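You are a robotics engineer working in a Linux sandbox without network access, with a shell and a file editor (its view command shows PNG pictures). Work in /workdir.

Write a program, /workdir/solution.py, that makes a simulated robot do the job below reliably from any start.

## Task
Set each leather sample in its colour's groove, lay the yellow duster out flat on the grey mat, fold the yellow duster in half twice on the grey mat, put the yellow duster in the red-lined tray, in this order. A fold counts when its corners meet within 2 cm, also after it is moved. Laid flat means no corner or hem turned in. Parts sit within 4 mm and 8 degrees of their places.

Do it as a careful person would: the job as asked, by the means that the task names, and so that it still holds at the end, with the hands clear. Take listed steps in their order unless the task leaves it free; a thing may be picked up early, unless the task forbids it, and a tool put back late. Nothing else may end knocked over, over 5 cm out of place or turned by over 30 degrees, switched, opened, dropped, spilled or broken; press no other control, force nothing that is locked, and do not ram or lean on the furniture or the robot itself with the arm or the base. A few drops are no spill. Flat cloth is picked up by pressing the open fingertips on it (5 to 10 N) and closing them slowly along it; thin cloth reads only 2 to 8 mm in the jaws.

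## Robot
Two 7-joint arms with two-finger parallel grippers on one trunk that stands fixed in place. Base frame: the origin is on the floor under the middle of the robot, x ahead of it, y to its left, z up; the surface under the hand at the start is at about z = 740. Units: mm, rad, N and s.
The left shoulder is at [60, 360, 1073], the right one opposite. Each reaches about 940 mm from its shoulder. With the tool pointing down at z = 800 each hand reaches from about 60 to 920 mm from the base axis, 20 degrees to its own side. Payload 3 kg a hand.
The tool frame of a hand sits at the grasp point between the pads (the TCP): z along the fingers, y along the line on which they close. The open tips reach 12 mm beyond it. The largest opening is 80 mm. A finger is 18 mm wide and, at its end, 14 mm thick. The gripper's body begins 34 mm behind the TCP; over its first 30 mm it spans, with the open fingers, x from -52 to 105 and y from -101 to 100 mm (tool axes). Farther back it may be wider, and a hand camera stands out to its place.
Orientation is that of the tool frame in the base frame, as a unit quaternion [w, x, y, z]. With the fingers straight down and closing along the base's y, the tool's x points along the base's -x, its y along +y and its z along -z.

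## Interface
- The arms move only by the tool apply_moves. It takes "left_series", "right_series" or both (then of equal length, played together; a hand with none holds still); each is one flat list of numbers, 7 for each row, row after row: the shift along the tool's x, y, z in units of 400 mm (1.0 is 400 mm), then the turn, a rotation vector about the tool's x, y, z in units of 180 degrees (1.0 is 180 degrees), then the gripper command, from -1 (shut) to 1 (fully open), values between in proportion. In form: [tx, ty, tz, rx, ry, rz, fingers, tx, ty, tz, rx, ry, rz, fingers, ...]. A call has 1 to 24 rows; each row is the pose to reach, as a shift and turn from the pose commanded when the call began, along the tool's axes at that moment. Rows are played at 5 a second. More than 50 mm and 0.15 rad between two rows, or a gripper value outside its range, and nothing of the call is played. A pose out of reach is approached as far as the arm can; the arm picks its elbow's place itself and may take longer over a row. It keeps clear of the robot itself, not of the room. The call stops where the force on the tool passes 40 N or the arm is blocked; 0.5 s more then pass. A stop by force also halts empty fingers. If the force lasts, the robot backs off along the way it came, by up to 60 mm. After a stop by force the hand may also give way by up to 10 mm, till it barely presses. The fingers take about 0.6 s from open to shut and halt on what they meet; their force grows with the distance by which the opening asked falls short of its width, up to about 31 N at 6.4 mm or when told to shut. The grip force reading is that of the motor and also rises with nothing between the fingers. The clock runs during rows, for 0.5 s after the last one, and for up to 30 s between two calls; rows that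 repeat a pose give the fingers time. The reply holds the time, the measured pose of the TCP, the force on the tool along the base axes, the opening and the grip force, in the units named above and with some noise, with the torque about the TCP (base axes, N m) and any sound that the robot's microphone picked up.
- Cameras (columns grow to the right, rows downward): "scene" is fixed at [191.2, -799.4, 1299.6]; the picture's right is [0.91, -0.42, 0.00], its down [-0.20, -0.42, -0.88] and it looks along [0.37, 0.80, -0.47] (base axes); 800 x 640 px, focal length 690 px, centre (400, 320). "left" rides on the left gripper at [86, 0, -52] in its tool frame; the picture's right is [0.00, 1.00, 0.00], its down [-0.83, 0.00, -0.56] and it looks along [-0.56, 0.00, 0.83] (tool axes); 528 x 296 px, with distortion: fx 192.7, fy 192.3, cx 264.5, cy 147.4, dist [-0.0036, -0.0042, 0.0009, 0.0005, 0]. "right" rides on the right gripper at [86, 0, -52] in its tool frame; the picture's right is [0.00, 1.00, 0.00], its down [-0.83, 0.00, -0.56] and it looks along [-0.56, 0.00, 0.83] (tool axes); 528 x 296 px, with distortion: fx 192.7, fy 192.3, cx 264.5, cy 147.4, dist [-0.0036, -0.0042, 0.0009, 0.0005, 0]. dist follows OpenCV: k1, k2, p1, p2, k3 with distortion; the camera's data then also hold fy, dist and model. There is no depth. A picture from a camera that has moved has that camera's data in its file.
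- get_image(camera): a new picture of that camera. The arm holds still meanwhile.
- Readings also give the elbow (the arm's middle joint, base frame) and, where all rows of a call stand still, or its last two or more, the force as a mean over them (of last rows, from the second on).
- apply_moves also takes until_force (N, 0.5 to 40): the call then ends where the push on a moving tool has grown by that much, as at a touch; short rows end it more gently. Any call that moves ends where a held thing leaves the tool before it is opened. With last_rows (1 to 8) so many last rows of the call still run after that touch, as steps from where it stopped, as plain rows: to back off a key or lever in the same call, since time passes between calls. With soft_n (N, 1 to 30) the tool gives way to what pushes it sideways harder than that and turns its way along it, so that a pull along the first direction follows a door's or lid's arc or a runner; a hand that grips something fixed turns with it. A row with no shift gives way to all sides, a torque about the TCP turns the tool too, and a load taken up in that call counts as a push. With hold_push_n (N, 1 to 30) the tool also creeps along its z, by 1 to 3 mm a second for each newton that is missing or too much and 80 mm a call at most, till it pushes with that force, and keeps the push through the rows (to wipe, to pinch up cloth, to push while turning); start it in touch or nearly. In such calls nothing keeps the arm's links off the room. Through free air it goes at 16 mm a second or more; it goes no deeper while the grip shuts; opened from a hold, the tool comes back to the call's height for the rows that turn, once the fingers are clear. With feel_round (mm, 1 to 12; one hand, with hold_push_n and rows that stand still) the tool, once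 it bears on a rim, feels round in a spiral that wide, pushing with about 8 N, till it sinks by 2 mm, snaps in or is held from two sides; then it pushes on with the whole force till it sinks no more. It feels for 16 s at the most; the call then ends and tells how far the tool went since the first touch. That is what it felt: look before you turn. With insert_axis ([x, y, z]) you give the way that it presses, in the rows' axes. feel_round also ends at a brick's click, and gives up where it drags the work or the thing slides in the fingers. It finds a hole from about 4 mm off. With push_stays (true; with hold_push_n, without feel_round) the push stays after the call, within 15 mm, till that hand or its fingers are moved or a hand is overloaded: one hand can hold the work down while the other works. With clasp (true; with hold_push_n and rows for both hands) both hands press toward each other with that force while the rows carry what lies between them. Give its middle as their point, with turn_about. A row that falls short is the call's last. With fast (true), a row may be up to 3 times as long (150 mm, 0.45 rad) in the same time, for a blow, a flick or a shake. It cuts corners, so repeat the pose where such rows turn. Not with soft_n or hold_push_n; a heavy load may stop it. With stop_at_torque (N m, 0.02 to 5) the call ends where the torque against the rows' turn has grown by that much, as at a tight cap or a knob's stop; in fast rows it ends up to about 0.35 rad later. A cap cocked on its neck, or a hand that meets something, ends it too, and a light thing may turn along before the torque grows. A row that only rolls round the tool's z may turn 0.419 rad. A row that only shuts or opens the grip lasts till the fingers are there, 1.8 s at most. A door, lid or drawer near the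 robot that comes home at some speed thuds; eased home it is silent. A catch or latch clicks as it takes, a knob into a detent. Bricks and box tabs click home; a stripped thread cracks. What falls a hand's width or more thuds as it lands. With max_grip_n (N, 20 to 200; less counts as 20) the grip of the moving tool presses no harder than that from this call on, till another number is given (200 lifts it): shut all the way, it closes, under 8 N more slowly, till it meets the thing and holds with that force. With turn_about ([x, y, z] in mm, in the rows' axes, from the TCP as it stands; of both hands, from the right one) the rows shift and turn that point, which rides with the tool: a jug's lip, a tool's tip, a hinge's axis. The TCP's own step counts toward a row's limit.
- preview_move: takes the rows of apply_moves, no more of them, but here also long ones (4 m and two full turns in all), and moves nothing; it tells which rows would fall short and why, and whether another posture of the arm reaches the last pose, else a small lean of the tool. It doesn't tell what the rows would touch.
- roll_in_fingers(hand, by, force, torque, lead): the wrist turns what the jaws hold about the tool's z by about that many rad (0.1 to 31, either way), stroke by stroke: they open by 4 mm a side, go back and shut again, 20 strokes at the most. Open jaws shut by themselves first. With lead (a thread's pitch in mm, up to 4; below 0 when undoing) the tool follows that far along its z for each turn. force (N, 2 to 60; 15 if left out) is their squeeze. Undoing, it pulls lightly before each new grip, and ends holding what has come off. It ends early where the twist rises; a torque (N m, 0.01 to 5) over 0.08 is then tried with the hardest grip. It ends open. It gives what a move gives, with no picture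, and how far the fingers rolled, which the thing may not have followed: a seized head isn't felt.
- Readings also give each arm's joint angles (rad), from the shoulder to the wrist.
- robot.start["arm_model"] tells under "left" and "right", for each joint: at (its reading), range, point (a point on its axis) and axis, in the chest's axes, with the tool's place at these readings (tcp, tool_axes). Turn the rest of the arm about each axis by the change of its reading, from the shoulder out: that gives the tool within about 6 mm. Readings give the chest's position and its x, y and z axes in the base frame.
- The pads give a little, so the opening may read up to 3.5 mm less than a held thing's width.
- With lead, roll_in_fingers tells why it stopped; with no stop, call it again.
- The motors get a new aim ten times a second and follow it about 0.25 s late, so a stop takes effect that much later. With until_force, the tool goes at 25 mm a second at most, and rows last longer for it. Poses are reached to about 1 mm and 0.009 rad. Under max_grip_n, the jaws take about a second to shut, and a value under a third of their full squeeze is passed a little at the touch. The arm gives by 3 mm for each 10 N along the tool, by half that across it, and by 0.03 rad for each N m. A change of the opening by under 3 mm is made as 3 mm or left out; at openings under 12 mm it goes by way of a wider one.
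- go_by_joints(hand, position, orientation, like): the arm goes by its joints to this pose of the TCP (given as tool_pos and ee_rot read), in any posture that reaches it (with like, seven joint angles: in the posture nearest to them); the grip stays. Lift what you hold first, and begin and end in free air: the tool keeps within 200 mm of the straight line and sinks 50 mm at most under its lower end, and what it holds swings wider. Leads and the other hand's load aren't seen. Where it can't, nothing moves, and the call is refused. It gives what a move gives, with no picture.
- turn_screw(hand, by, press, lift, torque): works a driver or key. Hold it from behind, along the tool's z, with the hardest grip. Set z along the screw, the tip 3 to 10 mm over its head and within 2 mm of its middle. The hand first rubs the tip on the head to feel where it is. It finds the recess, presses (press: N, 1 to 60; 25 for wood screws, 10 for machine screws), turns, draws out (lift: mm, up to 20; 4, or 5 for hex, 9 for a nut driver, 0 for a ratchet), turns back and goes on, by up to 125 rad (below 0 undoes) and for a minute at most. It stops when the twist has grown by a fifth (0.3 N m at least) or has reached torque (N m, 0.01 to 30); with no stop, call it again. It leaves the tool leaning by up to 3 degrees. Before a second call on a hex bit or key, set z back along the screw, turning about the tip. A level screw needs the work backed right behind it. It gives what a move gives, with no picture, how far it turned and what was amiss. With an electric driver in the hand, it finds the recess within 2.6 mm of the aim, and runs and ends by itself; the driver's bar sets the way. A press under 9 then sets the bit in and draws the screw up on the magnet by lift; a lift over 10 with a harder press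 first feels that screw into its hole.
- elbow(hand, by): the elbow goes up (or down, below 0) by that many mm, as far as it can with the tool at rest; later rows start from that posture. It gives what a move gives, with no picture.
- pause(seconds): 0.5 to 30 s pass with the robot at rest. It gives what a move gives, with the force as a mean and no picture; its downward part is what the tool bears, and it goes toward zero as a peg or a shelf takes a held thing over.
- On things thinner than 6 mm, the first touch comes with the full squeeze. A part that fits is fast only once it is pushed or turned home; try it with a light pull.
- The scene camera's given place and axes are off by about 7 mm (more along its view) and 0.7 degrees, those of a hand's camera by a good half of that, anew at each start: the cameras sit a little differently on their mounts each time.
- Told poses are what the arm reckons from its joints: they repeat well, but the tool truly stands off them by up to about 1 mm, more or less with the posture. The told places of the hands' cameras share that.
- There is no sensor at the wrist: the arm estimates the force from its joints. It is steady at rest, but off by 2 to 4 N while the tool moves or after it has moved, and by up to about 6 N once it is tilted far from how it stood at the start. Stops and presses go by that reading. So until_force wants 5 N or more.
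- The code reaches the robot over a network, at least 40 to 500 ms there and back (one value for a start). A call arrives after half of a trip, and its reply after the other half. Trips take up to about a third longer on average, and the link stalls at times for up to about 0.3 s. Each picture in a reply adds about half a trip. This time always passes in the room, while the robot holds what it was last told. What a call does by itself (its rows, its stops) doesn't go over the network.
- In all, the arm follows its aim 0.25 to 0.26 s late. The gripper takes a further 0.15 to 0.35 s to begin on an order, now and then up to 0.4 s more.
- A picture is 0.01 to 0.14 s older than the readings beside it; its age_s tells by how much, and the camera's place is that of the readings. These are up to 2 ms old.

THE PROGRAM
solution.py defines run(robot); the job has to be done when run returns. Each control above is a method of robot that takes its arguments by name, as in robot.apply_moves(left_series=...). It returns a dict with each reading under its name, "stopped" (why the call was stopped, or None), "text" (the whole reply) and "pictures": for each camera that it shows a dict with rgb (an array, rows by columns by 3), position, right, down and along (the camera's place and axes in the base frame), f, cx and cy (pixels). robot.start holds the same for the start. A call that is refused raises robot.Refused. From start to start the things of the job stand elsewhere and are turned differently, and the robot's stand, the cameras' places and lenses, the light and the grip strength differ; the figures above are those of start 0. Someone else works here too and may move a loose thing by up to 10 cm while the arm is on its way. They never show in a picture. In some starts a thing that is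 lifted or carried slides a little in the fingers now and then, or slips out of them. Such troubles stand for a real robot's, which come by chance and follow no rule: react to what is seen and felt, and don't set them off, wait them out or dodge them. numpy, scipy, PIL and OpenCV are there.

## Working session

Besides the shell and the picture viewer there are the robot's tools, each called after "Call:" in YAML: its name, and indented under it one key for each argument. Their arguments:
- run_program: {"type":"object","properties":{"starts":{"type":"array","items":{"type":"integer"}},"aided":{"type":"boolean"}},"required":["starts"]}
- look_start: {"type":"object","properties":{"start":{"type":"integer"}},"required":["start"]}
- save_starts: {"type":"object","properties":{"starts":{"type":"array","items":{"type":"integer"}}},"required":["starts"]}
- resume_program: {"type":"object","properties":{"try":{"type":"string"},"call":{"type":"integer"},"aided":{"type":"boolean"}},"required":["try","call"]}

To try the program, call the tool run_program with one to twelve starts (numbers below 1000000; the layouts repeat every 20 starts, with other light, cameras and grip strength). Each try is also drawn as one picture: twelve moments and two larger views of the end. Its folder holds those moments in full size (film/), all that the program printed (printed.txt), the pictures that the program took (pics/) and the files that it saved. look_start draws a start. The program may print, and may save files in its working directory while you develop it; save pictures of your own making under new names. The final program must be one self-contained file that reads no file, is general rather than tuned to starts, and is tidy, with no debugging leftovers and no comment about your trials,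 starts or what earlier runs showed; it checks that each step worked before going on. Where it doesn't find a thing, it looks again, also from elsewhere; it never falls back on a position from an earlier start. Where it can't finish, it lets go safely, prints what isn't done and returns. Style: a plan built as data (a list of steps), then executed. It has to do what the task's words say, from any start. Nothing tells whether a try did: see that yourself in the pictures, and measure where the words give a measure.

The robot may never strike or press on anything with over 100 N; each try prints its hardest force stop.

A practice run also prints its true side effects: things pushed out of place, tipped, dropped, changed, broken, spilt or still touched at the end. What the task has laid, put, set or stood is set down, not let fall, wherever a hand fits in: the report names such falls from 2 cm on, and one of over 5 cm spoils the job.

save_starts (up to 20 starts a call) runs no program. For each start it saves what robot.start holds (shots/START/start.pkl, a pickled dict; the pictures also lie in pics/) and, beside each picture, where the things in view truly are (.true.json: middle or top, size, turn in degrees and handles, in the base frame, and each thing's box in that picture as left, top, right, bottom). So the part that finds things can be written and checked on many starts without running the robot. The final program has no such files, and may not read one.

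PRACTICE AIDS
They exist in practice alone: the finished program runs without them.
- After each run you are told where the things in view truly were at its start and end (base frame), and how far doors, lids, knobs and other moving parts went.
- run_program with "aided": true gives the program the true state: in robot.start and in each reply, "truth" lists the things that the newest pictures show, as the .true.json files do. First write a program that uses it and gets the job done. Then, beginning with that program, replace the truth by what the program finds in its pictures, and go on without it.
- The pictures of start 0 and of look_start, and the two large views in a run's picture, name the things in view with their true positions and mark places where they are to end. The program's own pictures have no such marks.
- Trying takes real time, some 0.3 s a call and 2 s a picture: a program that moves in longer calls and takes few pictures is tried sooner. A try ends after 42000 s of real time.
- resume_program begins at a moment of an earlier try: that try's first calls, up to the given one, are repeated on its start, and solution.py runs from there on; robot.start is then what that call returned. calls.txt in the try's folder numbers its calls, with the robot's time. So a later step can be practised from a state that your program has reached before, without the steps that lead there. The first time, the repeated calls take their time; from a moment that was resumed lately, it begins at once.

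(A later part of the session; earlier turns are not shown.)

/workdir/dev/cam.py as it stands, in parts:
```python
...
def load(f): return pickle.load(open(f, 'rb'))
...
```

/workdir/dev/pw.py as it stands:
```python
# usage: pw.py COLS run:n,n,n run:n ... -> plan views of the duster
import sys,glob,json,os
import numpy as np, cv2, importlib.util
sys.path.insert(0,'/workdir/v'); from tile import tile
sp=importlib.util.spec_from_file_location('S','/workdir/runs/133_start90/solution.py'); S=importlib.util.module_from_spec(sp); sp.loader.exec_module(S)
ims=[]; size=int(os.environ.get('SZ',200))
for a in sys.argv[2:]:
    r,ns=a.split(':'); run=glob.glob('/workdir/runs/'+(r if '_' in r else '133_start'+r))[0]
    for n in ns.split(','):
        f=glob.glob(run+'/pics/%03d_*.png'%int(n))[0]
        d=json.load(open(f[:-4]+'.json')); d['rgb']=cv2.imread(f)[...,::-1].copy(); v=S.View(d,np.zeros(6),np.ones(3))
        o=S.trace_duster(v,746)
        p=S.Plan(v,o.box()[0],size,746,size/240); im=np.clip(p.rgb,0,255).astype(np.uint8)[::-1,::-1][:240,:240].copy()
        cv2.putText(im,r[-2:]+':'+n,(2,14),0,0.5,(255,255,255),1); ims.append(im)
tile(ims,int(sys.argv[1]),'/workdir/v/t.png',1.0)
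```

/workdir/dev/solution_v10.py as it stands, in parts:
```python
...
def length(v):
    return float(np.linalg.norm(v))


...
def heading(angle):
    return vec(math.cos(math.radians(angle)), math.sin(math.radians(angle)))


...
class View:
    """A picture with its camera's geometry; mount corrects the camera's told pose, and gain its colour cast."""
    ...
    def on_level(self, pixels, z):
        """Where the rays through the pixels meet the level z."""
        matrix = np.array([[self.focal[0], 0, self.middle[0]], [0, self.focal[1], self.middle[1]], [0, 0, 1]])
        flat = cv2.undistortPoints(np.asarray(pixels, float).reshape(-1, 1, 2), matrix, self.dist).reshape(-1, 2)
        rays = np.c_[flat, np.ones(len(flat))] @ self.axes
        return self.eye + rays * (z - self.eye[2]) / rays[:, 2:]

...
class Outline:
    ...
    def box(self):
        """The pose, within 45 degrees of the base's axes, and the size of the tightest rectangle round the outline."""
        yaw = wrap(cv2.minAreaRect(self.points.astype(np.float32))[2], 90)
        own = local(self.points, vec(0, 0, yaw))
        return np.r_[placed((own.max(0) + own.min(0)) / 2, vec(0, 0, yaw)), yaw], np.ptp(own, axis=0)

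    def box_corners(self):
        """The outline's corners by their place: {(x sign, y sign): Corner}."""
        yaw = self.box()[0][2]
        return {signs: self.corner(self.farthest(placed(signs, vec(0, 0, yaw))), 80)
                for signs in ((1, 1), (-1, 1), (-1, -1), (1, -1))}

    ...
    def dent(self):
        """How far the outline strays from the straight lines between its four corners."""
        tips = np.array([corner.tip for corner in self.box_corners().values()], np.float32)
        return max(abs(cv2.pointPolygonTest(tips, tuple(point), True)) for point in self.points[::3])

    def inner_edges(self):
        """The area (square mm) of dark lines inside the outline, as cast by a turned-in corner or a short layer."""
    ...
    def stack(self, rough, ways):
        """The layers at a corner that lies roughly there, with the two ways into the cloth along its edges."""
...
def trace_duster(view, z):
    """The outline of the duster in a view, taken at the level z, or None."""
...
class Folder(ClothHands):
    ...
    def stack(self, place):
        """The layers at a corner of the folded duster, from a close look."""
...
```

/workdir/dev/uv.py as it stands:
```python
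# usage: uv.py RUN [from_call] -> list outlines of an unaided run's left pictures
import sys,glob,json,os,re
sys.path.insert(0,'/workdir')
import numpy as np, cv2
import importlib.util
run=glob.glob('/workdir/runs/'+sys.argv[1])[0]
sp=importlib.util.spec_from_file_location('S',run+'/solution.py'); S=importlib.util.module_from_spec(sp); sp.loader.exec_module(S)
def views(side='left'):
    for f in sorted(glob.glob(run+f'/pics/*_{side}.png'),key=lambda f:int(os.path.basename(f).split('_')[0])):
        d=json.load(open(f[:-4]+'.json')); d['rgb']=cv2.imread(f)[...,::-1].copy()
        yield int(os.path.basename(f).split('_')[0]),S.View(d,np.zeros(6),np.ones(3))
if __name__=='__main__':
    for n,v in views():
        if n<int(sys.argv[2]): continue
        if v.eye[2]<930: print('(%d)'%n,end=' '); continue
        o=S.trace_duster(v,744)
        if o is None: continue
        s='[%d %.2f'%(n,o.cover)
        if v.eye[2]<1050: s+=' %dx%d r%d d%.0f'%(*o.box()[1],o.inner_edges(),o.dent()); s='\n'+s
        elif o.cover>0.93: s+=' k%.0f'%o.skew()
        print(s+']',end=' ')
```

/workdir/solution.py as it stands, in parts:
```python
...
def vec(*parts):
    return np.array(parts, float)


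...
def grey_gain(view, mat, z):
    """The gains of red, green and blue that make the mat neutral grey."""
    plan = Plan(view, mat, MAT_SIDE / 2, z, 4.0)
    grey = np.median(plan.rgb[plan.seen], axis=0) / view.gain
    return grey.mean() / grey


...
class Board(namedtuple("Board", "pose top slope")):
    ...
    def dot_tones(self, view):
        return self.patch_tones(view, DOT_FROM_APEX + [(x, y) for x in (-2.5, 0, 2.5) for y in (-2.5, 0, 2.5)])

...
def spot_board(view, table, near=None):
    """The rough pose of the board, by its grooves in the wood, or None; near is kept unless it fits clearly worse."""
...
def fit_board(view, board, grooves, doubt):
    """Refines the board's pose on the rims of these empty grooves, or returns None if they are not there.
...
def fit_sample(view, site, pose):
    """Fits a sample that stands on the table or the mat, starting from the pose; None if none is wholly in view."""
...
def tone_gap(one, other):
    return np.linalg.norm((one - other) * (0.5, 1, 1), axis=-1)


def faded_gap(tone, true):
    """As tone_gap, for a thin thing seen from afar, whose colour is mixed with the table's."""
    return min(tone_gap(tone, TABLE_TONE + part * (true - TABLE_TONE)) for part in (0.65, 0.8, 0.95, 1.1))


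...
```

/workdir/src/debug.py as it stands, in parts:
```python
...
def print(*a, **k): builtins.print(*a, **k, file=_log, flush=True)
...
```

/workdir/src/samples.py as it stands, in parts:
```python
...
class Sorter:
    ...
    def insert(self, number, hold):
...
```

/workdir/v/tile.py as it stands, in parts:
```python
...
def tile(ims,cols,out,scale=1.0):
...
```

```bash
cd /workdir && python3 dev/uv.py 137_start110 200 2>&1 | head -70 | cut -c1-260
```

```text
[210 0.21] [213 0.04] [243 0.35] [262 0.85] [284 0.96 k15] [293 0.96 k14] [303 0.97 k6] [313 0.97 k6] [322 0.97 k5] 
[346 0.49 150x304 r0 d5] (348) (350) (363) 
[387 0.25 151x152 r0 d5] 
[395 0.25 151x153 r0 d4] (397) [434 0.42] [452 0.81] [473 0.96 k11] [482 0.96 k8] [492 0.97 k3] [513 0.96 k-5] [522 0.98 k-4] [532 0.98 k-2] 
[554 0.46 151x306 r346 d12] [575 0.80] [596 0.95 k-7] [606 0.95 k-6] [617 0.97 k-1] 
[640 0.46 152x300 r233 d15] [660 0.83] [681 0.94 k-7] [690 0.95 k-7] [702 0.98 k-3] 
[723 0.46 149x310 r0 d23] [750 0.77] [771 0.95 k-4] [781 0.95 k-5] [790 0.98 k-2] 
[813 0.47 149x307 r0 d21] [833 0.82] [854 0.95 k-5] [863 0.96 k-5] [874 0.98 k-3] 
[896 0.47 150x309 r0 d21] [917 0.82] [937 0.95 k-7] [946 0.96 k-7] [955 0.97 k-5] [967 0.98 k-2] 
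[990 0.46 147x306 r0 d21] [1011 0.82] [1031 0.94 k-4] [1041 0.95 k-4] [1050 0.97 k-2] 
[1073 0.47 149x307 r0 d21] [1093 0.81] [1114 0.94 k-4] [1123 0.94 k-5] [1134 0.98 k-3] 
[1155 0.46 148x308 r0 d23] [1176 0.81] [1196 0.94 k-4] [1205 0.94 k-5] [1217 0.97 k-4] 
[1238 0.46 150x305 r0 d23] [1258 0.82] [1279 0.94 k-4] [1288 0.95 k-3] [1299 0.98 k-4] 
[1321 0.46 149x308 r0 d21] [1342 0.81] [1362 0.94 k-2] [1371 0.95 k-3] [1382 0.98 k-2] 
[1406 0.46 148x307 r0 d21] [1426 0.81] [1446 0.93 k-5] [1455 0.95 k-3] [1467 0.97 k-3] 
[1488 0.46 149x306 r0 d21] [1508 0.82] [1528 0.94 k-4] [1538 0.94 k-4] [1547 0.98 k-2] 
[1569 0.47 149x303 r0 d21] [1589 0.81] [1610 0.93 k-5] [1619 0.94 k-5] [1630 0.97 k-7] [1639 0.98 k-2] 
[1660 0.47 149x307 r0 d22] [1680 0.82] [1701 0.94 k-7] [1710 0.94 k-4] [1721 0.97 k-2] 
[1744 0.46 150x306 r0 d23] [1764 0.82] [1785 0.95 k-1] [1795 0.95 k-2] [1804 0.97 k-4] [1813 0.98 k-2] 
[1835 0.47 149x308 r0 d21] [1855 0.82] [1876 0.94 k-3] [1885 0.95 k-3] [1896 0.96 k0] 
[1919 0.47 149x307 r0 d21] [1939 0.82] [1960 0.94 k-3] [1969 0.95 k-2] [1980 0.97 k-2] 
[2002 0.47 149x307 r0 d20] [2022 0.82] [2042 0.94 k-2] [2051 0.95 k-2] [2063 0.97 k-6] [2072 0.98 k-2] 
[2094 0.47 151x309 r0 d23] [2114 0.81] [2134 0.94 k-4] [2143 0.95 k-2] [2154 0.97 k-2] 
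[2176 0.46 150x307 r0 d22] [2196 0.81] [2216 0.94 k-2] [2225 0.96 k-3] [2236 0.97 k-3] 
[2257 0.46 149x309 r0 d24] [2278 0.82] [2298 0.94 k-4] [2308 0.95 k-3] [2317 0.97 k-4] [2326 0.97 k-2] 
[2349 0.47 150x307 r0 d21] [2369 0.81] [2390 0.94 k-2] [2400 0.95 k-1] [2409 0.97 k-7] [2418 0.98 k-1] 
[2440 0.46 150x307 r7 d21] [2460 0.81] [2480 0.94 k-3] [2489 0.95 k-2] [2500 0.96 k-1] 
[2522 0.49 157x303 r345 d9] [2542 0.83] [2562 0.93 k-6] [2572 0.94 k-4] [2581 0.97 k-2] 
[2604 0.44 144x305 r3 d19] [2630 0.78] [2651 0.94 k-3] [2661 0.95 k-2] [2670 0.98 k-3] 
[2692 0.46 148x310 r0 d24] [2712 0.81] [2732 0.93 k-4] [2742 0.95 k-3] [2751 0.97 k-4] [2760 0.97 k-2] 
[2783 0.47 149x307 r0 d22] [2803 0.81] [2823 0.94 k-3] [2832 0.95 k-2] [2843 0.96 k-7] [2852 0.97 k-4] 
[2874 0.46 150x307 r0 d22] [2894 0.82] [2915 0.94 k-3] [2924 0.95 k-1] [2935 0.96 k-4] [2944 0.97 k-2] 
[2965 0.47 149x310 r1 d21] [2985 0.81] [3005 0.93] [3015 0.95 k-2] [3024 0.97 k-2] 
[3047 0.46 149x308 r0 d22] [3068 0.80] [3088 0.94 k-3] [3097 0.95 k-2] [3106 0.95 k1] 
[3128 0.47 142x309 r0 d6] (3130) [3150 0.82] [3170 0.93 k-7] [3180 0.94 k-5] [3189 0.97 k-4] 
[3213 0.47 145x306 r0 d6] (3215) (3217) (3229) 
[3251 0.24 152x151 r1176 d4] 
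[3268 0.25 157x152 r73 d6] 
[3275 0.25 156x151 r71 d6] (3277) [3300 0.34] [3317 0.67] [3337 0.75] [3357 0.89] [3365 0.89] [3387 0.95 k11] [3397 0.97 k2] [3406 0.98 k0] 
[3428 0.51 157x305 r84 d5] (3430) [3450 0.83] [3470 0.96 k4] [3480 0.97 k2] [3489 0.98 k-0] 
[3511 0.47 152x305 r200 d25] [3531 0.72] [3552 0.95 k8] [3562 0.96 k6] [3571 0.97 k5] [3580 0.98 k-1] 
[3602 0.51 161x304 r260 d7] [3622 0.88] [3642 0.95 k3] [3652 0.97 k3] [3661 0.98 k1] 
[3684 0.46 147x307 r10 d7] (3686) [3708 0.74] [3729 0.87] [3749 0.95 k-1] [3758 0.97 k5] [3767 0.98 k-5] [3787 0.95 k3] [3796 0.97 k3] [3807 0.98 k8] [3816 0.98 k3] [3825 0.99 k2] 
[3847 0.46 147x310 r74 d6] (3849) [3871 0.76] [3891 0.94 k17] [3900 0.95 k12] [3911 0.97 k9] [3932 0.91] [3942 0.91] [3953 0.93 k-2] [3973 0.93] [3982 0.96 k13] [3991 0.97 k9] [4011 0.92] [4020 0.92] [4031 0.94 k-3] [4054 0.48] [4077 0.70] [4097 0.92] [4117 0.
[4176 0.49 152x302 r0 d5] (4178) (4180) [4200 0.82] [4220 0.96 k8] [4229 0.98 k4] [4238 0.98 k2] 
[4260 0.49 151x300 r0 d4] (4262) (4264) [4284 0.83] [4310 0.90] [4319 0.97 k8] [4330 0.98 k2] [4340 0.98 k1] 
[4363 0.49 149x303 r0 d5] (4365) (4367) [4387 0.83] [4413 0.90] [4422 0.98 k8] [4433 0.98 k3] [4442 0.98 k3] [4451 0.97 k2] 
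[4473 0.49 150x303 r0 d4] (4475) (4477) [4497 0.83] [4517 0.96 k3] [4527 0.98 k3] [4536 0.98 k3] 
[4558 0.49 150x302 r0 d4] (4560) (4562) [4583 0.83] [4603 0.96 k4] [4612 0.98 k4] [4623 0.98 k2] [4632 0.99 k2] [4641 0.98 k3] 
[4663 0.49 149x301 r0 d3] (4665) (4667) [4687 0.83] [4707 0.97 k5] [4716 0.98 k4] [4727 0.98 k2] [4736 0.98 k3] [4745 0.98 k2] 
[4768 0.49 149x304 r0 d3] (4770) (4772) [4792 0.84] [4814 0.96 k4] [4824 0.98 k5] [4833 0.98 k3] [4842 0.98 k3] [4851 0.98 k3] 
[4873 0.49 150x302 r0 d4] (4875) (4877) [4897 0.81] [4917 0.96 k8] [4926 0.96 k8] [4936 0.97 k3] [4945 0.97 k3] [4954 0.97 k4] 
[4976 0.49 150x300 r2 d5] (4978) (4980) [5000 0.83] [5020 0.96 k6] [5029 0.97 k7] [5038 0.98 k4] [5047 0.98 k5] [5057 0.98 k5] 
[5078 0.49 149x301 r0 d3] (5080) (5082) [5102 0.84] [5122 0.98 k4] [5132 0.98 k5] [5141 0.98 k4] [5150 0.99 k2] [5159 0.98 k3] 
[5180 0.49 148x301 r0 d4] (5182) (5184) [5204 0.83] [5224 0.97 k3] [5233 0.98 k5] [5242 0.98 k3] [5251 0.98 k3] [5260 0.98 k3] 
[5283 0.49 149x301 r0 d3] (5285) (5287) [5307 0.83] [5328 0.97 k4] [5338 0.98 k4] [5347 0.99 k2] [5356 0.98 k2] 
[5378 0.49 149x300 r0 d3] (5380) (5382) [5402 0.84] [5422 0.96 k6] [5432 0.98 k5] [5441 0.98 k3] [5450 0.98 k2] [5459 0.98 k2] 
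[5482 0.49 149x302 r0 d4] (5484) (5486) [5506 0.84] [5526 0.95 k4] [5536 0.98 k5] [5545 0.98 k2] [5554 0.98 k3] [5563 0.98 k3] 
[5585 0.49 149x301 r0 d5] (5587) (5589) [5610 0.84] [5630 0.95 k9] [5640 0.98 k7] [5649 0.98 k3] [5658 0.98 k4] [5667 0.98 k3] 
[5690 0.49 150x301 r0 d4] (5692) (5694) [5714 0.83] [5734 0.97 k5] [5744 0.98 k5] [5753 0.98 k1] 
[5775 0.49 149x299 r0 d4] (5777) (5779) [5799 0.83] [5819 0.96 k8] [5829 0.98 k8] [5838 0.98 k0] 
[5860 0.49 151x304 r1 d4] (5862) (5864) [5884 0.83] [5905 0.97 k9] [5914 0.98 k8] [5924 0.98 k2] [5933 0.99 k2] [5942 0.98 k2] 
[5964 0.49 150x304 r0 d5] (5966) (5968) [5988 0.83] [6008 0.97 k10] [6017 0.98 k9] [6026 0.98 k2] 
[6047 0.49 150x303 r0 d6] (6049) (6051) [6071 0.83] [6091 0.97 k9] [6100 0.98 k9] [6109 0.98 k2] 
[6130 0.49 150x303 r0 d4] (6132) (6134) [6154 0.83] [6174 0.97 k12] [6195 0.95 k-7] [6205 0.99 k-1] [6214 0.98 k-2] 
[6235 0.51 156x310 r82 d13] (6237) 
```

```bash
cd /workdir && ls runs/137_start104/pics/*.png | tail -42 | xargs -n1 basename | tr '\n' ' '; sed -n 200,235p runs/137_start104/calls.txt | cut -c1-200
```

```text
246_right.png 248_right.png 251_right.png 253_right.png 255_right.png 257_right.png 260_right.png 262_right.png 264_right.png 266_right.png 268_right.png 270_right.png 273_right.png 275_right.png 278_right.png 281_right.png 284_right.png 286_right.png 288_right.png 290_right.png 292_right.png 294_right.png 296_right.png 299_right.png 301_right.png 303_right.png 305_right.png 307_right.png 309_right.png 312_right.png 314_right.png 316_right.png 318_right.png 320_right.png 322_right.png 324_right.png 327_right.png 329_right.png 331_right.png 333_right.png 335_right.png 337_right.png 200 332.0 s get_image
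201 334.7 s apply_moves
202 334.8 s get_image
203 339.0 s apply_moves
204 339.1 s get_image
205 343.0 s apply_moves
206 343.1 s get_image
207 346.2 s apply_moves
208 346.2 s get_image
209 348.7 s apply_moves
210 348.8 s get_image
211 353.1 s apply_moves
212 353.1 s get_image
213 357.1 s apply_moves
214 357.2 s get_image
215 359.8 s apply_moves
216 359.8 s get_image
217 364.1 s apply_moves
218 364.1 s get_image
219 369.3 s apply_moves
220 369.4 s get_image
221 376.8 s apply_moves
222 376.8 s get_image
223 382.1 s apply_moves
224 382.2 s get_image
225 384.9 s apply_moves
226 385.0 s get_image
227 389.1 s apply_moves
228 389.2 s get_image
229 393.1 s apply_moves
230 393.1 s get_image
231 396.3 s apply_moves
232 396.3 s get_image
233 400.6 s apply_moves
234 400.7 s get_image
235 405.0 s apply_moves
```

```bash
cd /workdir && SZ=380 python3 dev/pw.py 4 137_start110:702,723,1134,1155,4238,4260,4768,5378 && python3 - <<'E'
import cv2,glob,sys
sys.path.insert(0,'/workdir/v'); from tile import tile
import numpy as np
ims=[cv2.imread(glob.glob('/workdir/runs/137_start110/pics/%d_*.png'%n)[0])[:220,100:430,::-1].copy() for n in (4264,4772,5382,4262,4770,5380)]
tile(ims,3,'/workdir/v/t2.png',1.2)
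E
```

```text
(no output)
```

View /workdir/v/t.png

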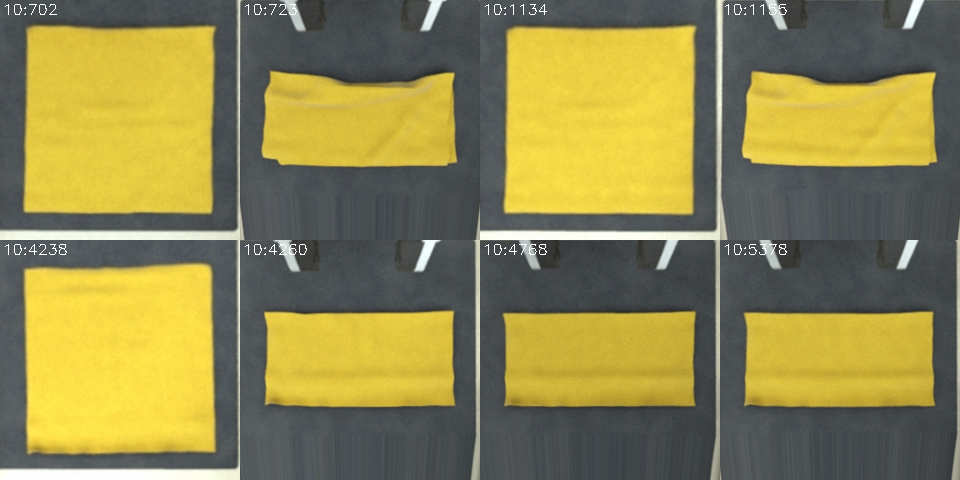

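View /workdir/v/t2.png

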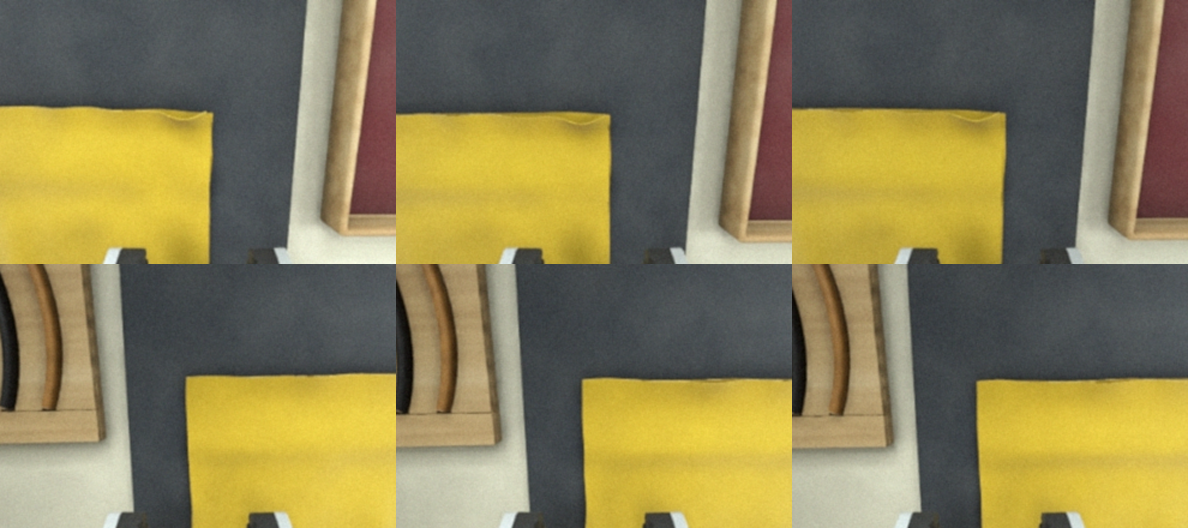

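```bash
cd /workdir && cat > dev/why.py <<'E'
# usage: why.py RUN -> per fold check: measures; pickles them
import sys,glob,json,os,pickle
import numpy as np, cv2, importlib.util
sp=importlib.util.spec_from_file_location('S','/workdir/dev/solution_v10.py'); S=importlib.util.module_from_spec(sp); sp.loader.exec_module(S)
def views(run,side='left'):
    for f in sorted(glob.glob(run+f'/pics/*_{side}.png'),key=lambda f:int(os.path.basename(f).split('_')[0])):
        n=int(os.path.basename(f).split('_')[0])
        d=json.load(open(f[:-4]+'.json'))
        if n<100 or d['position'][2]>1050 or d['position'][2]<870 or abs(d['right'][1]-1)>0.02: continue
        d['rgb']=cv2.imread(f)[...,::-1].copy()
        yield n,S.View(d,np.zeros(6),np.ones(3))
for run in sorted(sum([glob.glob('/workdir/runs/'+a) for a in sys.argv[1:]],[])):
    o=None; rec=[]
    for n,v in views(run):
        if v.eye[2]>930:
            o=S.trace_duster(v,744)
            if o is not None and o.whole: rec.append(dict(n=n,cover=o.cover,size=o.box()[1],r=o.inner_edges(),d=o.dent(),mid=o.middle,st=[]))
            else: o=None
            continue
        if o is None: continue
        c=S.trace_duster(v,747)
        if c is None: continue
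        mid=v.on_level([[264,110]],744)[0][:2]; bc=o.box_corners(); place=min(bc,key=lambda p:S.length(bc[p].tip-mid))
        if S.length(bc[place].tip-mid)>35: continue
        tip,yaw=bc[place].tip,o.box()[0][2]; ways=-np.array(place)[:,None]*[S.heading(yaw),S.heading(yaw+90)]
        st=c.stack(tip,ways)
        rec[-1]['st'].append((n,place,st.tip,st.setbacks))
    pickle.dump(rec,open('/workdir/dev/why_%s.pkl'%os.path.basename(run),'wb'))
E
(python3 dev/why.py 137_start107 137_start10[0-3] & python3 dev/why.py 137_start10[5689] 137_start11?; wait) 2>&1 | tail -3
python3 - <<'E'
import pickle,glob
for f in sorted(glob.glob('/workdir/dev/why_137*.pkl')):
    if '110' in f: continue
    print('\n==',f[-7:-4])
    for r in pickle.load(open(f,'rb')):
        if r['cover']>0.36: print('[%d %.2f %dx%d r%d d%.0f'%(r['n'],r['cover'],*r['size'],r['r'],r['d']),*['%g,%g'%tuple(s[3]) for s in r['st'][:2]],end='] ')
        elif r['st']: print('F2' if r['st'][0][1]==(-1,-1) else 'T',end=' ')
E
```

```text
== 100
[324 0.46 147x293 r0 d6 0,0 0,0] F2 [517 0.47 145x296 r0 d4 0,0 0,0] F2 T 
== 101
[330 0.50 153x306 r0 d6 0,0 0,6] F2 T 
== 102
[402 0.48 148x299 r0 d7 0,0 0,0] [580 0.48 149x298 r0 d5 0,0 0,0] [726 0.47 150x294 r0 d6 0,0 0,0] F2 [902 0.47 149x298 r43 d9 0,0 0,11] [1008 0.48 149x300 r10 d14 0,0 0,29] [1153 0.48 147x300 r0 d4 0,0 0,7] F2 T 
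== 103
[628 0.48 148x296 r0 d4 0,0 0,0] [834 0.47 147x296 r0 d4 0,0 0,0] F2 [1005 0.47 148x296 r0 d6 0,0 0,0] F2 [1158 0.46 145x300 r0 d7 0,0 0,9] [1330 0.47 149x295 r0 d8 0,0 0,0] [1489 0.47 149x295 r0 d6 13.5,0] [1574 0.48 149x295 r0 d5 11.5,0] [1659 0.48 148x296 r0 d3 10.5,0 0,0] F2 [1833 0.47 149x297 r0 d10 0,0 0,0] F2 T 
== 105
[366 0.50 151x305 r0 d5 0,0 0,8] F2 [539 0.50 152x306 r0 d5 0,0 0,6] F2 T 
== 106
[440 0.49 151x303 r1 d8 14,0] [526 0.50 152x306 r0 d6 16,0] [614 0.50 152x307 r0 d6 15,0] [741 0.48 149x309 r0 d20] [825 0.48 152x305 r0 d20] [908 0.48 152x304 r0 d17] [990 0.49 151x305 r0 d7 0,0 0,0] [1229 0.52 160x314 r501 d9] [1320 0.53 162x309 r215 d8] [1400 0.53 162x309 r297 d7] [1482 0.53 161x308 r257 d7] [1572 0.53 161x307 r378 d7] [1673 0.52 163x312 r188 d11] [1775 0.50 152x307 r65 d7 0,0 21,0] [1878 0.49 152x302 r0 d6 0,0 0,0] F2 T 
== 107
[327 0.50 151x304 r0 d4 0,0 0,0] F2 [595 0.49 150x306 r404 d6] [708 0.49 150x304 r222 d5] [792 0.49 150x305 r0 d7 9,0 10,10.5] [937 0.52 163x314 r259 d11] [1159 0.49 150x306 r146 d6 0,0 0,8.5] F2 [1397 0.49 152x302 r0 d11 0,0 0,0] F2 [1655 0.50 153x303 r0 d5 0,0 0,0] F2 [1871 0.47 149x303 r16 d10 0,0 0,0] [2083 0.51 159x313 r151 d14] [2228 0.49 149x303 r143 d3 0,5 0,4.5] F2 [2448 0.50 152x303 r0 d4 0,0 0,0] F2 [2872 0.49 149x313 r2 d11 0,0] [2956 0.50 150x305 r0 d3 0,0 0,0] F2 [3462 0.49 150x303 r0 d6 0,0 14,0] [3545 0.50 151x304 r0 d3 0,0 10.5,0] [3740 0.49 151x303 r0 d5 0,0 0,0] F2 [4036 0.50 152x304 r0 d6 0,0 0,0] F2 T [4245 0.48 150x304 r0 d5 0,0 0,0] F2 [4428 0.50 156x310 r239 d10] [4708 0.50 149x303 r0 d4 0,0 0,0] F2 [5201 0.50 151x308 r0 d5 0,0 0,0] F2 T [5544 0.47 152x304 r0 d24] [5624 0.49 150x306 r0 d7 0,0 0,0] F2 [5774 0.49 151x303 r0 d5 0,0 0,0] F2 [5972 0.49 149x305 r0 d8 0,0 0,0] F2 [6139 0.47 150x304 r0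 d11 0,13 13.5,0] [6244 0.49 154x306 r168 d9] [6335 0.47 150x304 r0 d6 0,0 0,0] [6684 0.49 148x311 r53 d7 0,19] [6774 0.50 150x306 r0 d3 0,6 12.5,0] [6869 0.50 151x304 r0 d4 0,0 13.5,0] [6956 0.50 150x305 r0 d3 0,0 12.5,0] [7051 0.50 151x306 r0 d3 0,0 15,0] [7137 0.50 151x307 r0 d4 0,0 15,0] [7223 0.50 151x306 r0 d4 0,0 10.5,0] [7310 0.50 149x305 r0 d4 0,0 15.5,0] [7395 0.50 150x306 r0 d4 0,0 11,0] [7482 0.50 151x307 r0 d5 0,0 11,0] [7575 0.50 150x306 r0 d4 0,0 11.5,0] [7668 0.50 150x306 r0 d4 0,0 11,0] [7752 0.50 151x307 r0 d4 0,0 10.5,0] [7844 0.50 150x309 r0 d4 0,0 0,0] F2 [7993 0.50 152x303 r0 d5 0,0 0,0] 
== 108
[327 0.49 149x302 r0 d4 0,0 0,9] F2 [566 0.49 151x301 r0 d7 0,0 0,0] [774 0.49 151x302 r0 d7 0,0 20.5,21] [880 0.50 151x302 r0 d5 0,0 0,7] F2 [1260 0.48 147x314 r228 d10] [1341 0.49 148x302 r208 d4] [1423 0.49 152x306 r0 d6 0,0 0,0] [1668 0.47 151x301 r38 d14 0,0 0,0] [2022 0.49 151x310 r16 d8 0,14.5] [2106 0.50 150x305 r0 d5 0,0 0,0] [2303 0.49 152x303 r0 d5 0,0 0,0] F2 [2502 0.49 152x302 r0 d8 0,5.5 0,0] [2823 0.49 151x302 r7 d5 0,6 20.5,5] [2907 0.50 151x302 r0 d4 0,0 0,0] F2 [3110 0.50 162x321 r209 d28] [3251 0.49 149x305 r0 d3 0,0 0,0] F2 [3429 0.49 150x303 r0 d5 0,0 0,10] F2 [3628 0.50 150x302 r0 d4 0,0 0,5] F2 [3810 0.49 151x305 r0 d5 0,0 0,6.5] F2 T [4064 0.47 150x304 r0 d13 5.5,4.5 0,0] F2 [4272 0.47 149x304 r16 d13 0,0 18,0] [4358 0.46 151x303 r0 d23] [4441 0.47 151x303 r0 d23] [4522 0.47 151x303 r0 d23] [4624 0.49 150x305 r0 d7 0,0 0,0] F2 T 
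== 109
[377 0.51 154x305 r0 d4 0,0 0,0] F2 T 
== 111
[412 0.45 145x290 r0 d8 0,0 0,6] F2 T 
```

```bash
cd /workdir && cat m.sh; ls runs | awk -F_ '{print $1}' | uniq -c | tail -40 | tr '\n' ' '; ls dev | tr '\n' ' '; grep -n "DBG" src/cloth.py | cut -c1-220; cat src/debug.py | head -80
```

```text
#!/bin/bash
# usage: m.sh RUN  -> compact log
for f in /workdir/runs/$1*/log.txt; do echo "== $(basename $(dirname $f))"; grep -v "^$" $f | sed -E 's/untwist \[[^]]*\] \[[^]]*\] None//g; s/\((turned|open|taken|hang|st) [^)]*\)//g; s/; the commanded pose.*//; s/, .(execute|run|<mod|_run)[^]]*\]/]/; s/\x27//g; s/ +/ /g; s/SHORT.*/SHORT/; s/ f[0-9]+,[0-9]+,[0-9]+,[0-9]+//g; s/Could not [a-z -]* yet: /!/; s/\(the readings.*//; s/^>> //; s/flaws \{[^}]*\}//' | grep -v "^!" | grep -v "^\[[0-9]* [0-9.]*\] *$"; done
      1 098       6 099       1 100       1 101       1 102       1 103       1 104       5 105       1 106       1 107       1 108       1 109       1 110       5 111       4 112       1 113       1 114       1 115       8 116       1 117       1 118      10 119       1 120       1 121       1 122       1 123       1 124       1 125       1 126      10 127       6 128       8 129       1 130       1 131       1 132      12 133       1 134       1 135       3 136      12 137 L.py M031.pkl bt.py build.sh cal.py cam.py cn.py col.pkl cyc.py dr.py dr2.py dr3.py e1.py e10.py e11.py e12.py e13.py e14.py e15.py e16.py e17.py e18.py e19.py e2.py e20.py e21.py e22.py e3.py e4.py e5.py e6.py e7.py e8.py e9.py ed.py fin.py fin2.py gap.py hs.sh hv.py hz.py lay.py lib0.py pg.py pv.py pw.py rg.py rs.py sc.py solution_v10.py sv.py t1.py t10.py t11.py t12.py t13.py t14.py t15.py t16.py t17.py t18.py t19.py t2.py t20.py t21.py t22.py t23.py t24.py t25.py t26.py t27.py t28.py t29.py t3.py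 t30.py t31.py t32.py t33.py t34.py t35.py t36.py t37.py t38.py t39.py t4.py t40.py t41.py t42.py t43.py t44.py t45.py t46.py t5.py t6.py t7.py t8.py t9.py tr.py um.py uv.py why.py why_137_start100.pkl why_137_start101.pkl why_137_start102.pkl why_137_start103.pkl why_137_start105.pkl why_137_start106.pkl why_137_start107.pkl why_137_start108.pkl why_137_start109.pkl why_137_start110.pkl why_137_start111.pkl zz.py 43:                    dbg_cloth(self, outline)  #DBG
53:        dbg_cloth(self, outline)  #DBG
109:        print('w%.1f' % arms.width(side), end=' ')  #DBG
126:            tell(self, 'again', side)  #DBG
287:        print('tip', dbg_corner(tip), end=' ')  #DBG
296:        print('hang', drop, end=' ')  #DBG
309:        print('A', round(first.angle), np.round(first.runs), round(first.blunt), round(length(first.tip - arms.pos("left")[:2])), dbg_corner(first.tip), end=' ')  #DBG
321:        print('D', round(second.angle), np.round(second.runs), round(second.blunt), round(length(second.tip - held)), dbg_corner(second.tip), end=' ')  #DBG
337:        print('span %.0f' % self.between_hands()[1], end='>')  #DBG
340:        print('%.0f' % span, end=' ')  #DBG
439:        print('flaws', {k: round(v) for k, v in flaws.items()}, end=' ')  #DBG
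464:            print('s%d,%d' % tuple(self.stacks[place].setbacks), end=' ')  #DBG
478:            print('o', np.round(overhang), end=' ')  #DBG
508:        tell(self, 'laid')  #DBG
533:        print('drawn', (edges[far] - corners[1, 1].tip).round(), end=' ')  #DBG
540:        tell(self, 'scooped', near)  #DBG
544:        tell(self, 'turned', near)  #DBG
589:        tell(self, 'got')  #DBG
597:        tell(self, 'down')  #DBG


# ---------------------------------------------------------------- DEBUG
import pickle, sys, base64, traceback, time as _time
_T0 = _time.time()
np.set_printoptions(precision=2, suppress=True, linewidth=200)
import builtins
_log = open('log.txt', 'w')
def print(*a, **k): builtins.print(*a, **k, file=_log, flush=True)
_look, _move = Arms.look, Arms.move
DBG = {'n': 0, 'truth': {}, 'tag': None}
def _note(r):
    for t in (r.get('truth') or []): DBG['truth'][t['name']] = t
def look(self, side, tag=None):
    r = self.robot.get_image(camera=side); _note(r)
    p = r['pictures'][side]; d = dict(p)
    d['reading'] = {k: v for k, v in self.reading.items() if k not in ('pictures', 'text', 'truth')}
    d['truth'] = r.get('truth'); d['mount'] = self.mount[side]; d['gain'] = self.gain[side]; d['side'] = side; d['grip'] = self.grip[side]
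    f = sys._getframe(1)
    while f.f_code.co_name in ('lies_flat', 'look_from', 'look_down', 'survey', 'glance', 'seen', 'handle'): f = f.f_back
    name = '%03d_%s_%s' % (DBG['n'], side[0], tag or f.f_code.co_name.strip('<>')); DBG['n'] += 1
    pickle.dump(d, open(name + '.pkl', 'wb'))
    v = View(p, self.mount[side], self.gain[side]); v.name = name
    return v
def move(self, ways, *a, **k):
    b4 = {s: self.pos(s) for s in ways}
    try:
        r = _move(self, ways, *a, **k)
        return r
    except Hitch as e:
        f = sys._getframe(1); st = []
        while f and len(st) < 4: st.append(f'{f.f_code.co_name}:{f.f_lineno}'); f = f.f_back
        print('STOP', self.reading['time_s'], st, str(e)[:110])
        if 'its limit' in str(e): print('FORCE', [(s, b4[s], self.pos(s), self.turn(s).round(), self.width(s), self.reading[s + '_ft_force'], self.reading[s + '_joint angles']) for s in ways], str(e)[110:400])
        raise
    finally:
        _note(self.reading)
Arms.look, Arms.move = look, move
def T(name):
    for k, t in DBG['truth'].items():
        if k.startswith(name): return t
NAMES = ('tan', 'black', 'red l', 'teal', 'brown', 'silver', 'pink')
def tpose(n):
    t = T(NAMES[n]); return t and np.r_[placed(vec(-4.1, 0), vec(*t['centre'][:2], t['yaw'])), t['yaw']]
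def dbg_board():
    B = T('grooved'); bp = vec(*B['centre'][:2], B['yaw'])
    for n in range(7):
        t = T(NAMES[n])
        if t: print(NAMES[n][:3], (local(tpose(n), bp) - (GROOVE_APEXES[n], 0)).round(1), wrap(t['yaw'] - B['yaw']), t['tilt'], t['foot_top_z'][1] - B['foot_top_z'][1], end=' | ')
    print()
def ckpt(tag, *objs):
    a = objs[0].arms; a.wait()
    skip = ('arms', 'site', 'robot', 'reading', 'sorter')
    st = [{k: (('Board', tuple(v)) if isinstance(v, Board) else v) for k, v in vars(o).items() if k not in skip} for o in (a,) + objs]
    pickle.dump({'t': a.reading['time_s'], 'st': st, 'pos': np.r_[a.pos('left'), a.pos('right')], 'only': False}, open(f'ck_{tag}.state', 'wb'))
def restore(blob, *objs):
    a = objs[0].arms; a.wait()
    for c in pickle.loads(base64.b64decode(blob)):
        if length(c['pos'] - np.r_[a.pos('left'), a.pos('right')]) < 1.0 or c['only']:
            for o, s in zip((a,) + objs, c['st']):
                for k, v in s.items(): setattr(o, k, Board(*v[1]) if isinstance(v, tuple) and len(v) and isinstance(v[0], str) and v[0] == 'Board' else v)
            return
def dbg_corner(tip):
    c = np.array(T('yellow')['own_corners']); d = np.linalg.norm(c[:, :2] - tip, axis=1)
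    return '#%d:%.0f' % (d.argmin(), d.min())
def offs():
    c = np.array(T('yellow')['own_corners']); o = DBG.get('order')
    if o is None: return ''
    B2, T2, T1, B1 = c[o]; f = lambda v: '%d,%d,%d' % tuple(v)
    if length(B1 - B2) > 150: return 'T2 %s T1 %s' % (f(T2 - B2), f(T1 - B1))
    return 'T2 %s T1 %s B1 %s max %.0f' % (f(T2 - B2), f(T1 - B2), f(B1 - B2), np.linalg.norm(c[:, None] - c, axis=-1).max())
def tell(f, tag, side='left'):
    f.arms.look(side, tag); print('(%s %s)' % (tag, offs()), end=' ')
def dbg_cloth(f, o=None):
    t = T('yellow'); c = np.array(t['own_corners'])
    if t['lies_open'] > 0.9: DBG['order'] = [int(np.argmax(c[:, :2] @ d)) for d in ((1, 1), (-1, 1), (-1, -1), (1, -1))]
    s = '[%d' % (DBG['n'] - 1)
    if o is not None:
        s += ' %.2f' % o.cover
        if o.cover > 0.925 or f.folds: s += ' %dx%d %s d%.0f f%s' % (*o.box()[1], 'r%d' % o.inner_edges() if f.folds else 'k%.0f' % o.skew(), o.dent(), ','.join('%.0f' % k.flaw for k in o.box_corners().values()))
```

```bash
cd /workdir && sed -n '/def lay_out/,/def draw_straight/p' solution.py; cat src/x36.py; cat src/b.sh
```

```text
    def lay_out(self):
        """Lays down the duster, held by the corners of a hem."""
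        lane, end = self.lane(), self.FAR_LIMIT - 40
        self.wipe_off(lane, end, self.hang_and_lay(lane, 264, end, -6), 40, 21)
        self.hitches = 0

    # ---- from an open sheet to a flat one

    def is_flat(self):
        return self.lies_flat() and abs(self.seen().skew()) < 8

    def lies_flat(self):
        outline = self.seen()
        corners = outline.box_corners().values()
        return (outline.cover > 0.938 and outline.box()[1].min() > DUSTER_SIDE - 8 and outline.dent() < 11
                and all(corner.flaw < 8 for corner in corners) and on_mat(outline.points, self.site.mat).max() < 15)

    def smooth(self, hem, shifts):
        """Strokes the corners of a hem down with the shut fingertips, and draws them on by {side: shift}."""
        site, arms = self.site, self.arms
        turns = {side: hem.turn(sign) for side, sign in HANDS}
        spots = {side: self.first_fit([hem.ends[side].tip - inset * sign * hem.along - 11 * hem.outward
                                       for inset in range(9, 40, 3)], turns[side], 0) for side, sign in HANDS}
        if not all(self.can_pinch(side, spots[side], turns[side], 0) for side in SIDES):
            return
        arms.move({side: [To(at(spots[side] - 20 * sign * hem.along - 36 * hem.outward, site.contact[side] + rise),
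                             turns[side], 0) for rise in (60, 12)] for side, sign in HANDS})
        arms.move({side: [To(at(spots[side] - 16 * sign * hem.along - 30 * hem.outward, site.contact[side] + 5)),
                          To(at(spots[side], site.contact[side] + 4.5))] for side, sign in HANDS}, step=6)
        starts = {side: arms.touch(side, spots[side], turns[side], site.contact[side] - 4, site.contact[side] + 8)
                  for side in SIDES}
        ends = {side: starts[side] + at(shifts[side] + 2 * sign * hem.along, -0.5) for side, sign in HANDS}
        arms.move({side: [To(starts[side] - (0, 0, 0.5))] + [To(ends[side] + (0, 0, rise)) for rise in (0, 6, 60)]
                   for side in SIDES}, step=10)

    def draw_straight(self):
def run(robot):
  try:
    _note(robot.start)
    site = Site(robot); fo = Folder(site); so = Sorter(site)
    plan = build_plan(site, so, fo)
    if execute(plan[:1]): return
    so.check_board(); print(T('grooved')['centre'], T('grooved')['yaw']); print(execute(plan[8:9]), so.slid); print(T('grooved')['centre'], T('grooved')['yaw'])
    fo.find_tray(); site.stand_back()
    spot = site.point(-95, fo.site.extent(site.board, BOARD_HALF_SIZE)[1] + 60)[:2]
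    fo.press('right', spot, (0, -20, 0), 14, 38); fo.stretch(['right'], vec(0, -1)); print('w', site.arms.width('right'))
    so.check_board(); print(T('grooved')['centre'], T('grooved')['yaw'])
    print(execute(plan[13:14])); so.check_board(); print(T('grooved')['centre'], T('grooved')['yaw'])
  except Exception as e: print(traceback.format_exc()[-400:])
#!/bin/bash
cd /workdir/src; ./build.sh core.py sight.py board.py site.py samples.py shape.py cloth.py plan.py debug.py state.py xr.py "$@"
```

```bash
cd /workdir && cat > dev/s104.py <<'E'
import sys,glob,json,os
import numpy as np, cv2, importlib.util, types
np.set_printoptions(precision=2,suppress=True)
sys.path.insert(0,'/workdir/v'); from tile import tile
sp=importlib.util.spec_from_file_location('S','/workdir/solution.py'); S=importlib.util.module_from_spec(sp); sp.loader.exec_module(S)
run='/workdir/runs/137_start104'
fs=sorted(glob.glob(run+'/pics/*_right.png'),key=lambda f:int(os.path.basename(f).split('_')[0]))
def V(f,g=np.ones(3)):
    d=json.load(open(f[:-4]+'.json')); d['rgb']=cv2.imread(f)[...,::-1].copy(); return S.View(d,np.zeros(6),g)
site=types.SimpleNamespace(table=740.,mat=S.vec(517,-140,0),board=S.vec(403,-454,-87))
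g=S.grey_gain(V(fs[1]),site.mat,742); print(fs[1],g)
dots=None; ims=[]
for f in fs:
    v=V(f,g); n=int(os.path.basename(f).split('_')[0])
    if dots is None and S.length(v.eye[:2]-site.board[:2])<40 and v.eye[2]<1000:
        b=S.fit_board(v,S.spot_board(v,740,site.board),list(range(7)),10); dots=b.dot_tones(v); print(n,dots)
    if dots is not None and v.eye[2]<930 and S.length(v.eye[:2]-(699,-375))<110 and n>190:
        s=S.fit_sample(v,site,S.vec(699,-371,-87))
        print(n,v.eye.round(),s,s and np.array([S.faded_gap(s.tone,d) for d in dots]), s and S.tone_gap(s.tone,dots)); ims.append(v.rgb)
tile(ims[:2],2,'/workdir/v/t.png',1.3)
E
python3 dev/s104.py
```

```text
/workdir/runs/137_start104/pics/027_right.png [1.01 1.   0.99]
46 [[-0.51  0.34  0.7 ]
 [-1.12  0.09  0.14]
 [-0.75  0.86  0.52]
 [-0.49 -0.61 -0.26]
 [-0.75  0.28  0.38]
 [ 0.01  0.01  0.02]
 [-0.11  0.25 -0.03]]
244 [ 625. -374.  877.] Sample(pose=array([ 700.52, -374.36,  -87.43]), tone=array([-0.36,  0.46,  0.12]), quality=np.float64(0.9760462159748653)) [0.46 0.45 0.33 0.87 0.34 0.46 0.28] [0.6  0.53 0.6  1.14 0.38 0.5  0.28]
286 [ 627. -374.  877.] Sample(pose=array([ 699.57, -373.77,  -87.41]), tone=array([-0.34,  0.46,  0.11]), quality=np.float64(0.9737862880103619)) [0.46 0.46 0.34 0.87 0.35 0.45 0.27] [0.6  0.54 0.61 1.14 0.39 0.5  0.27]
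312 [ 626. -373.  876.] Sample(pose=array([ 700.37, -374.17,  -87.41]), tone=array([-0.37,  0.46,  0.12]), quality=np.float64(0.9775184368587894)) [0.46 0.45 0.33 0.87 0.35 0.46 0.28] [0.6  0.53 0.6  1.14 0.38 0.5  0.28]
337 [ 625. -374.  877.] Sample(pose=array([ 699.13, -373.96,  -87.38]), tone=array([-0.36,  0.46,  0.12]), quality=np.float64(0.9776480742873341)) [0.46 0.45 0.33 0.87 0.34 0.46 0.28] [0.6  0.53 0.6  1.14 0.37 0.5  0.28]
```

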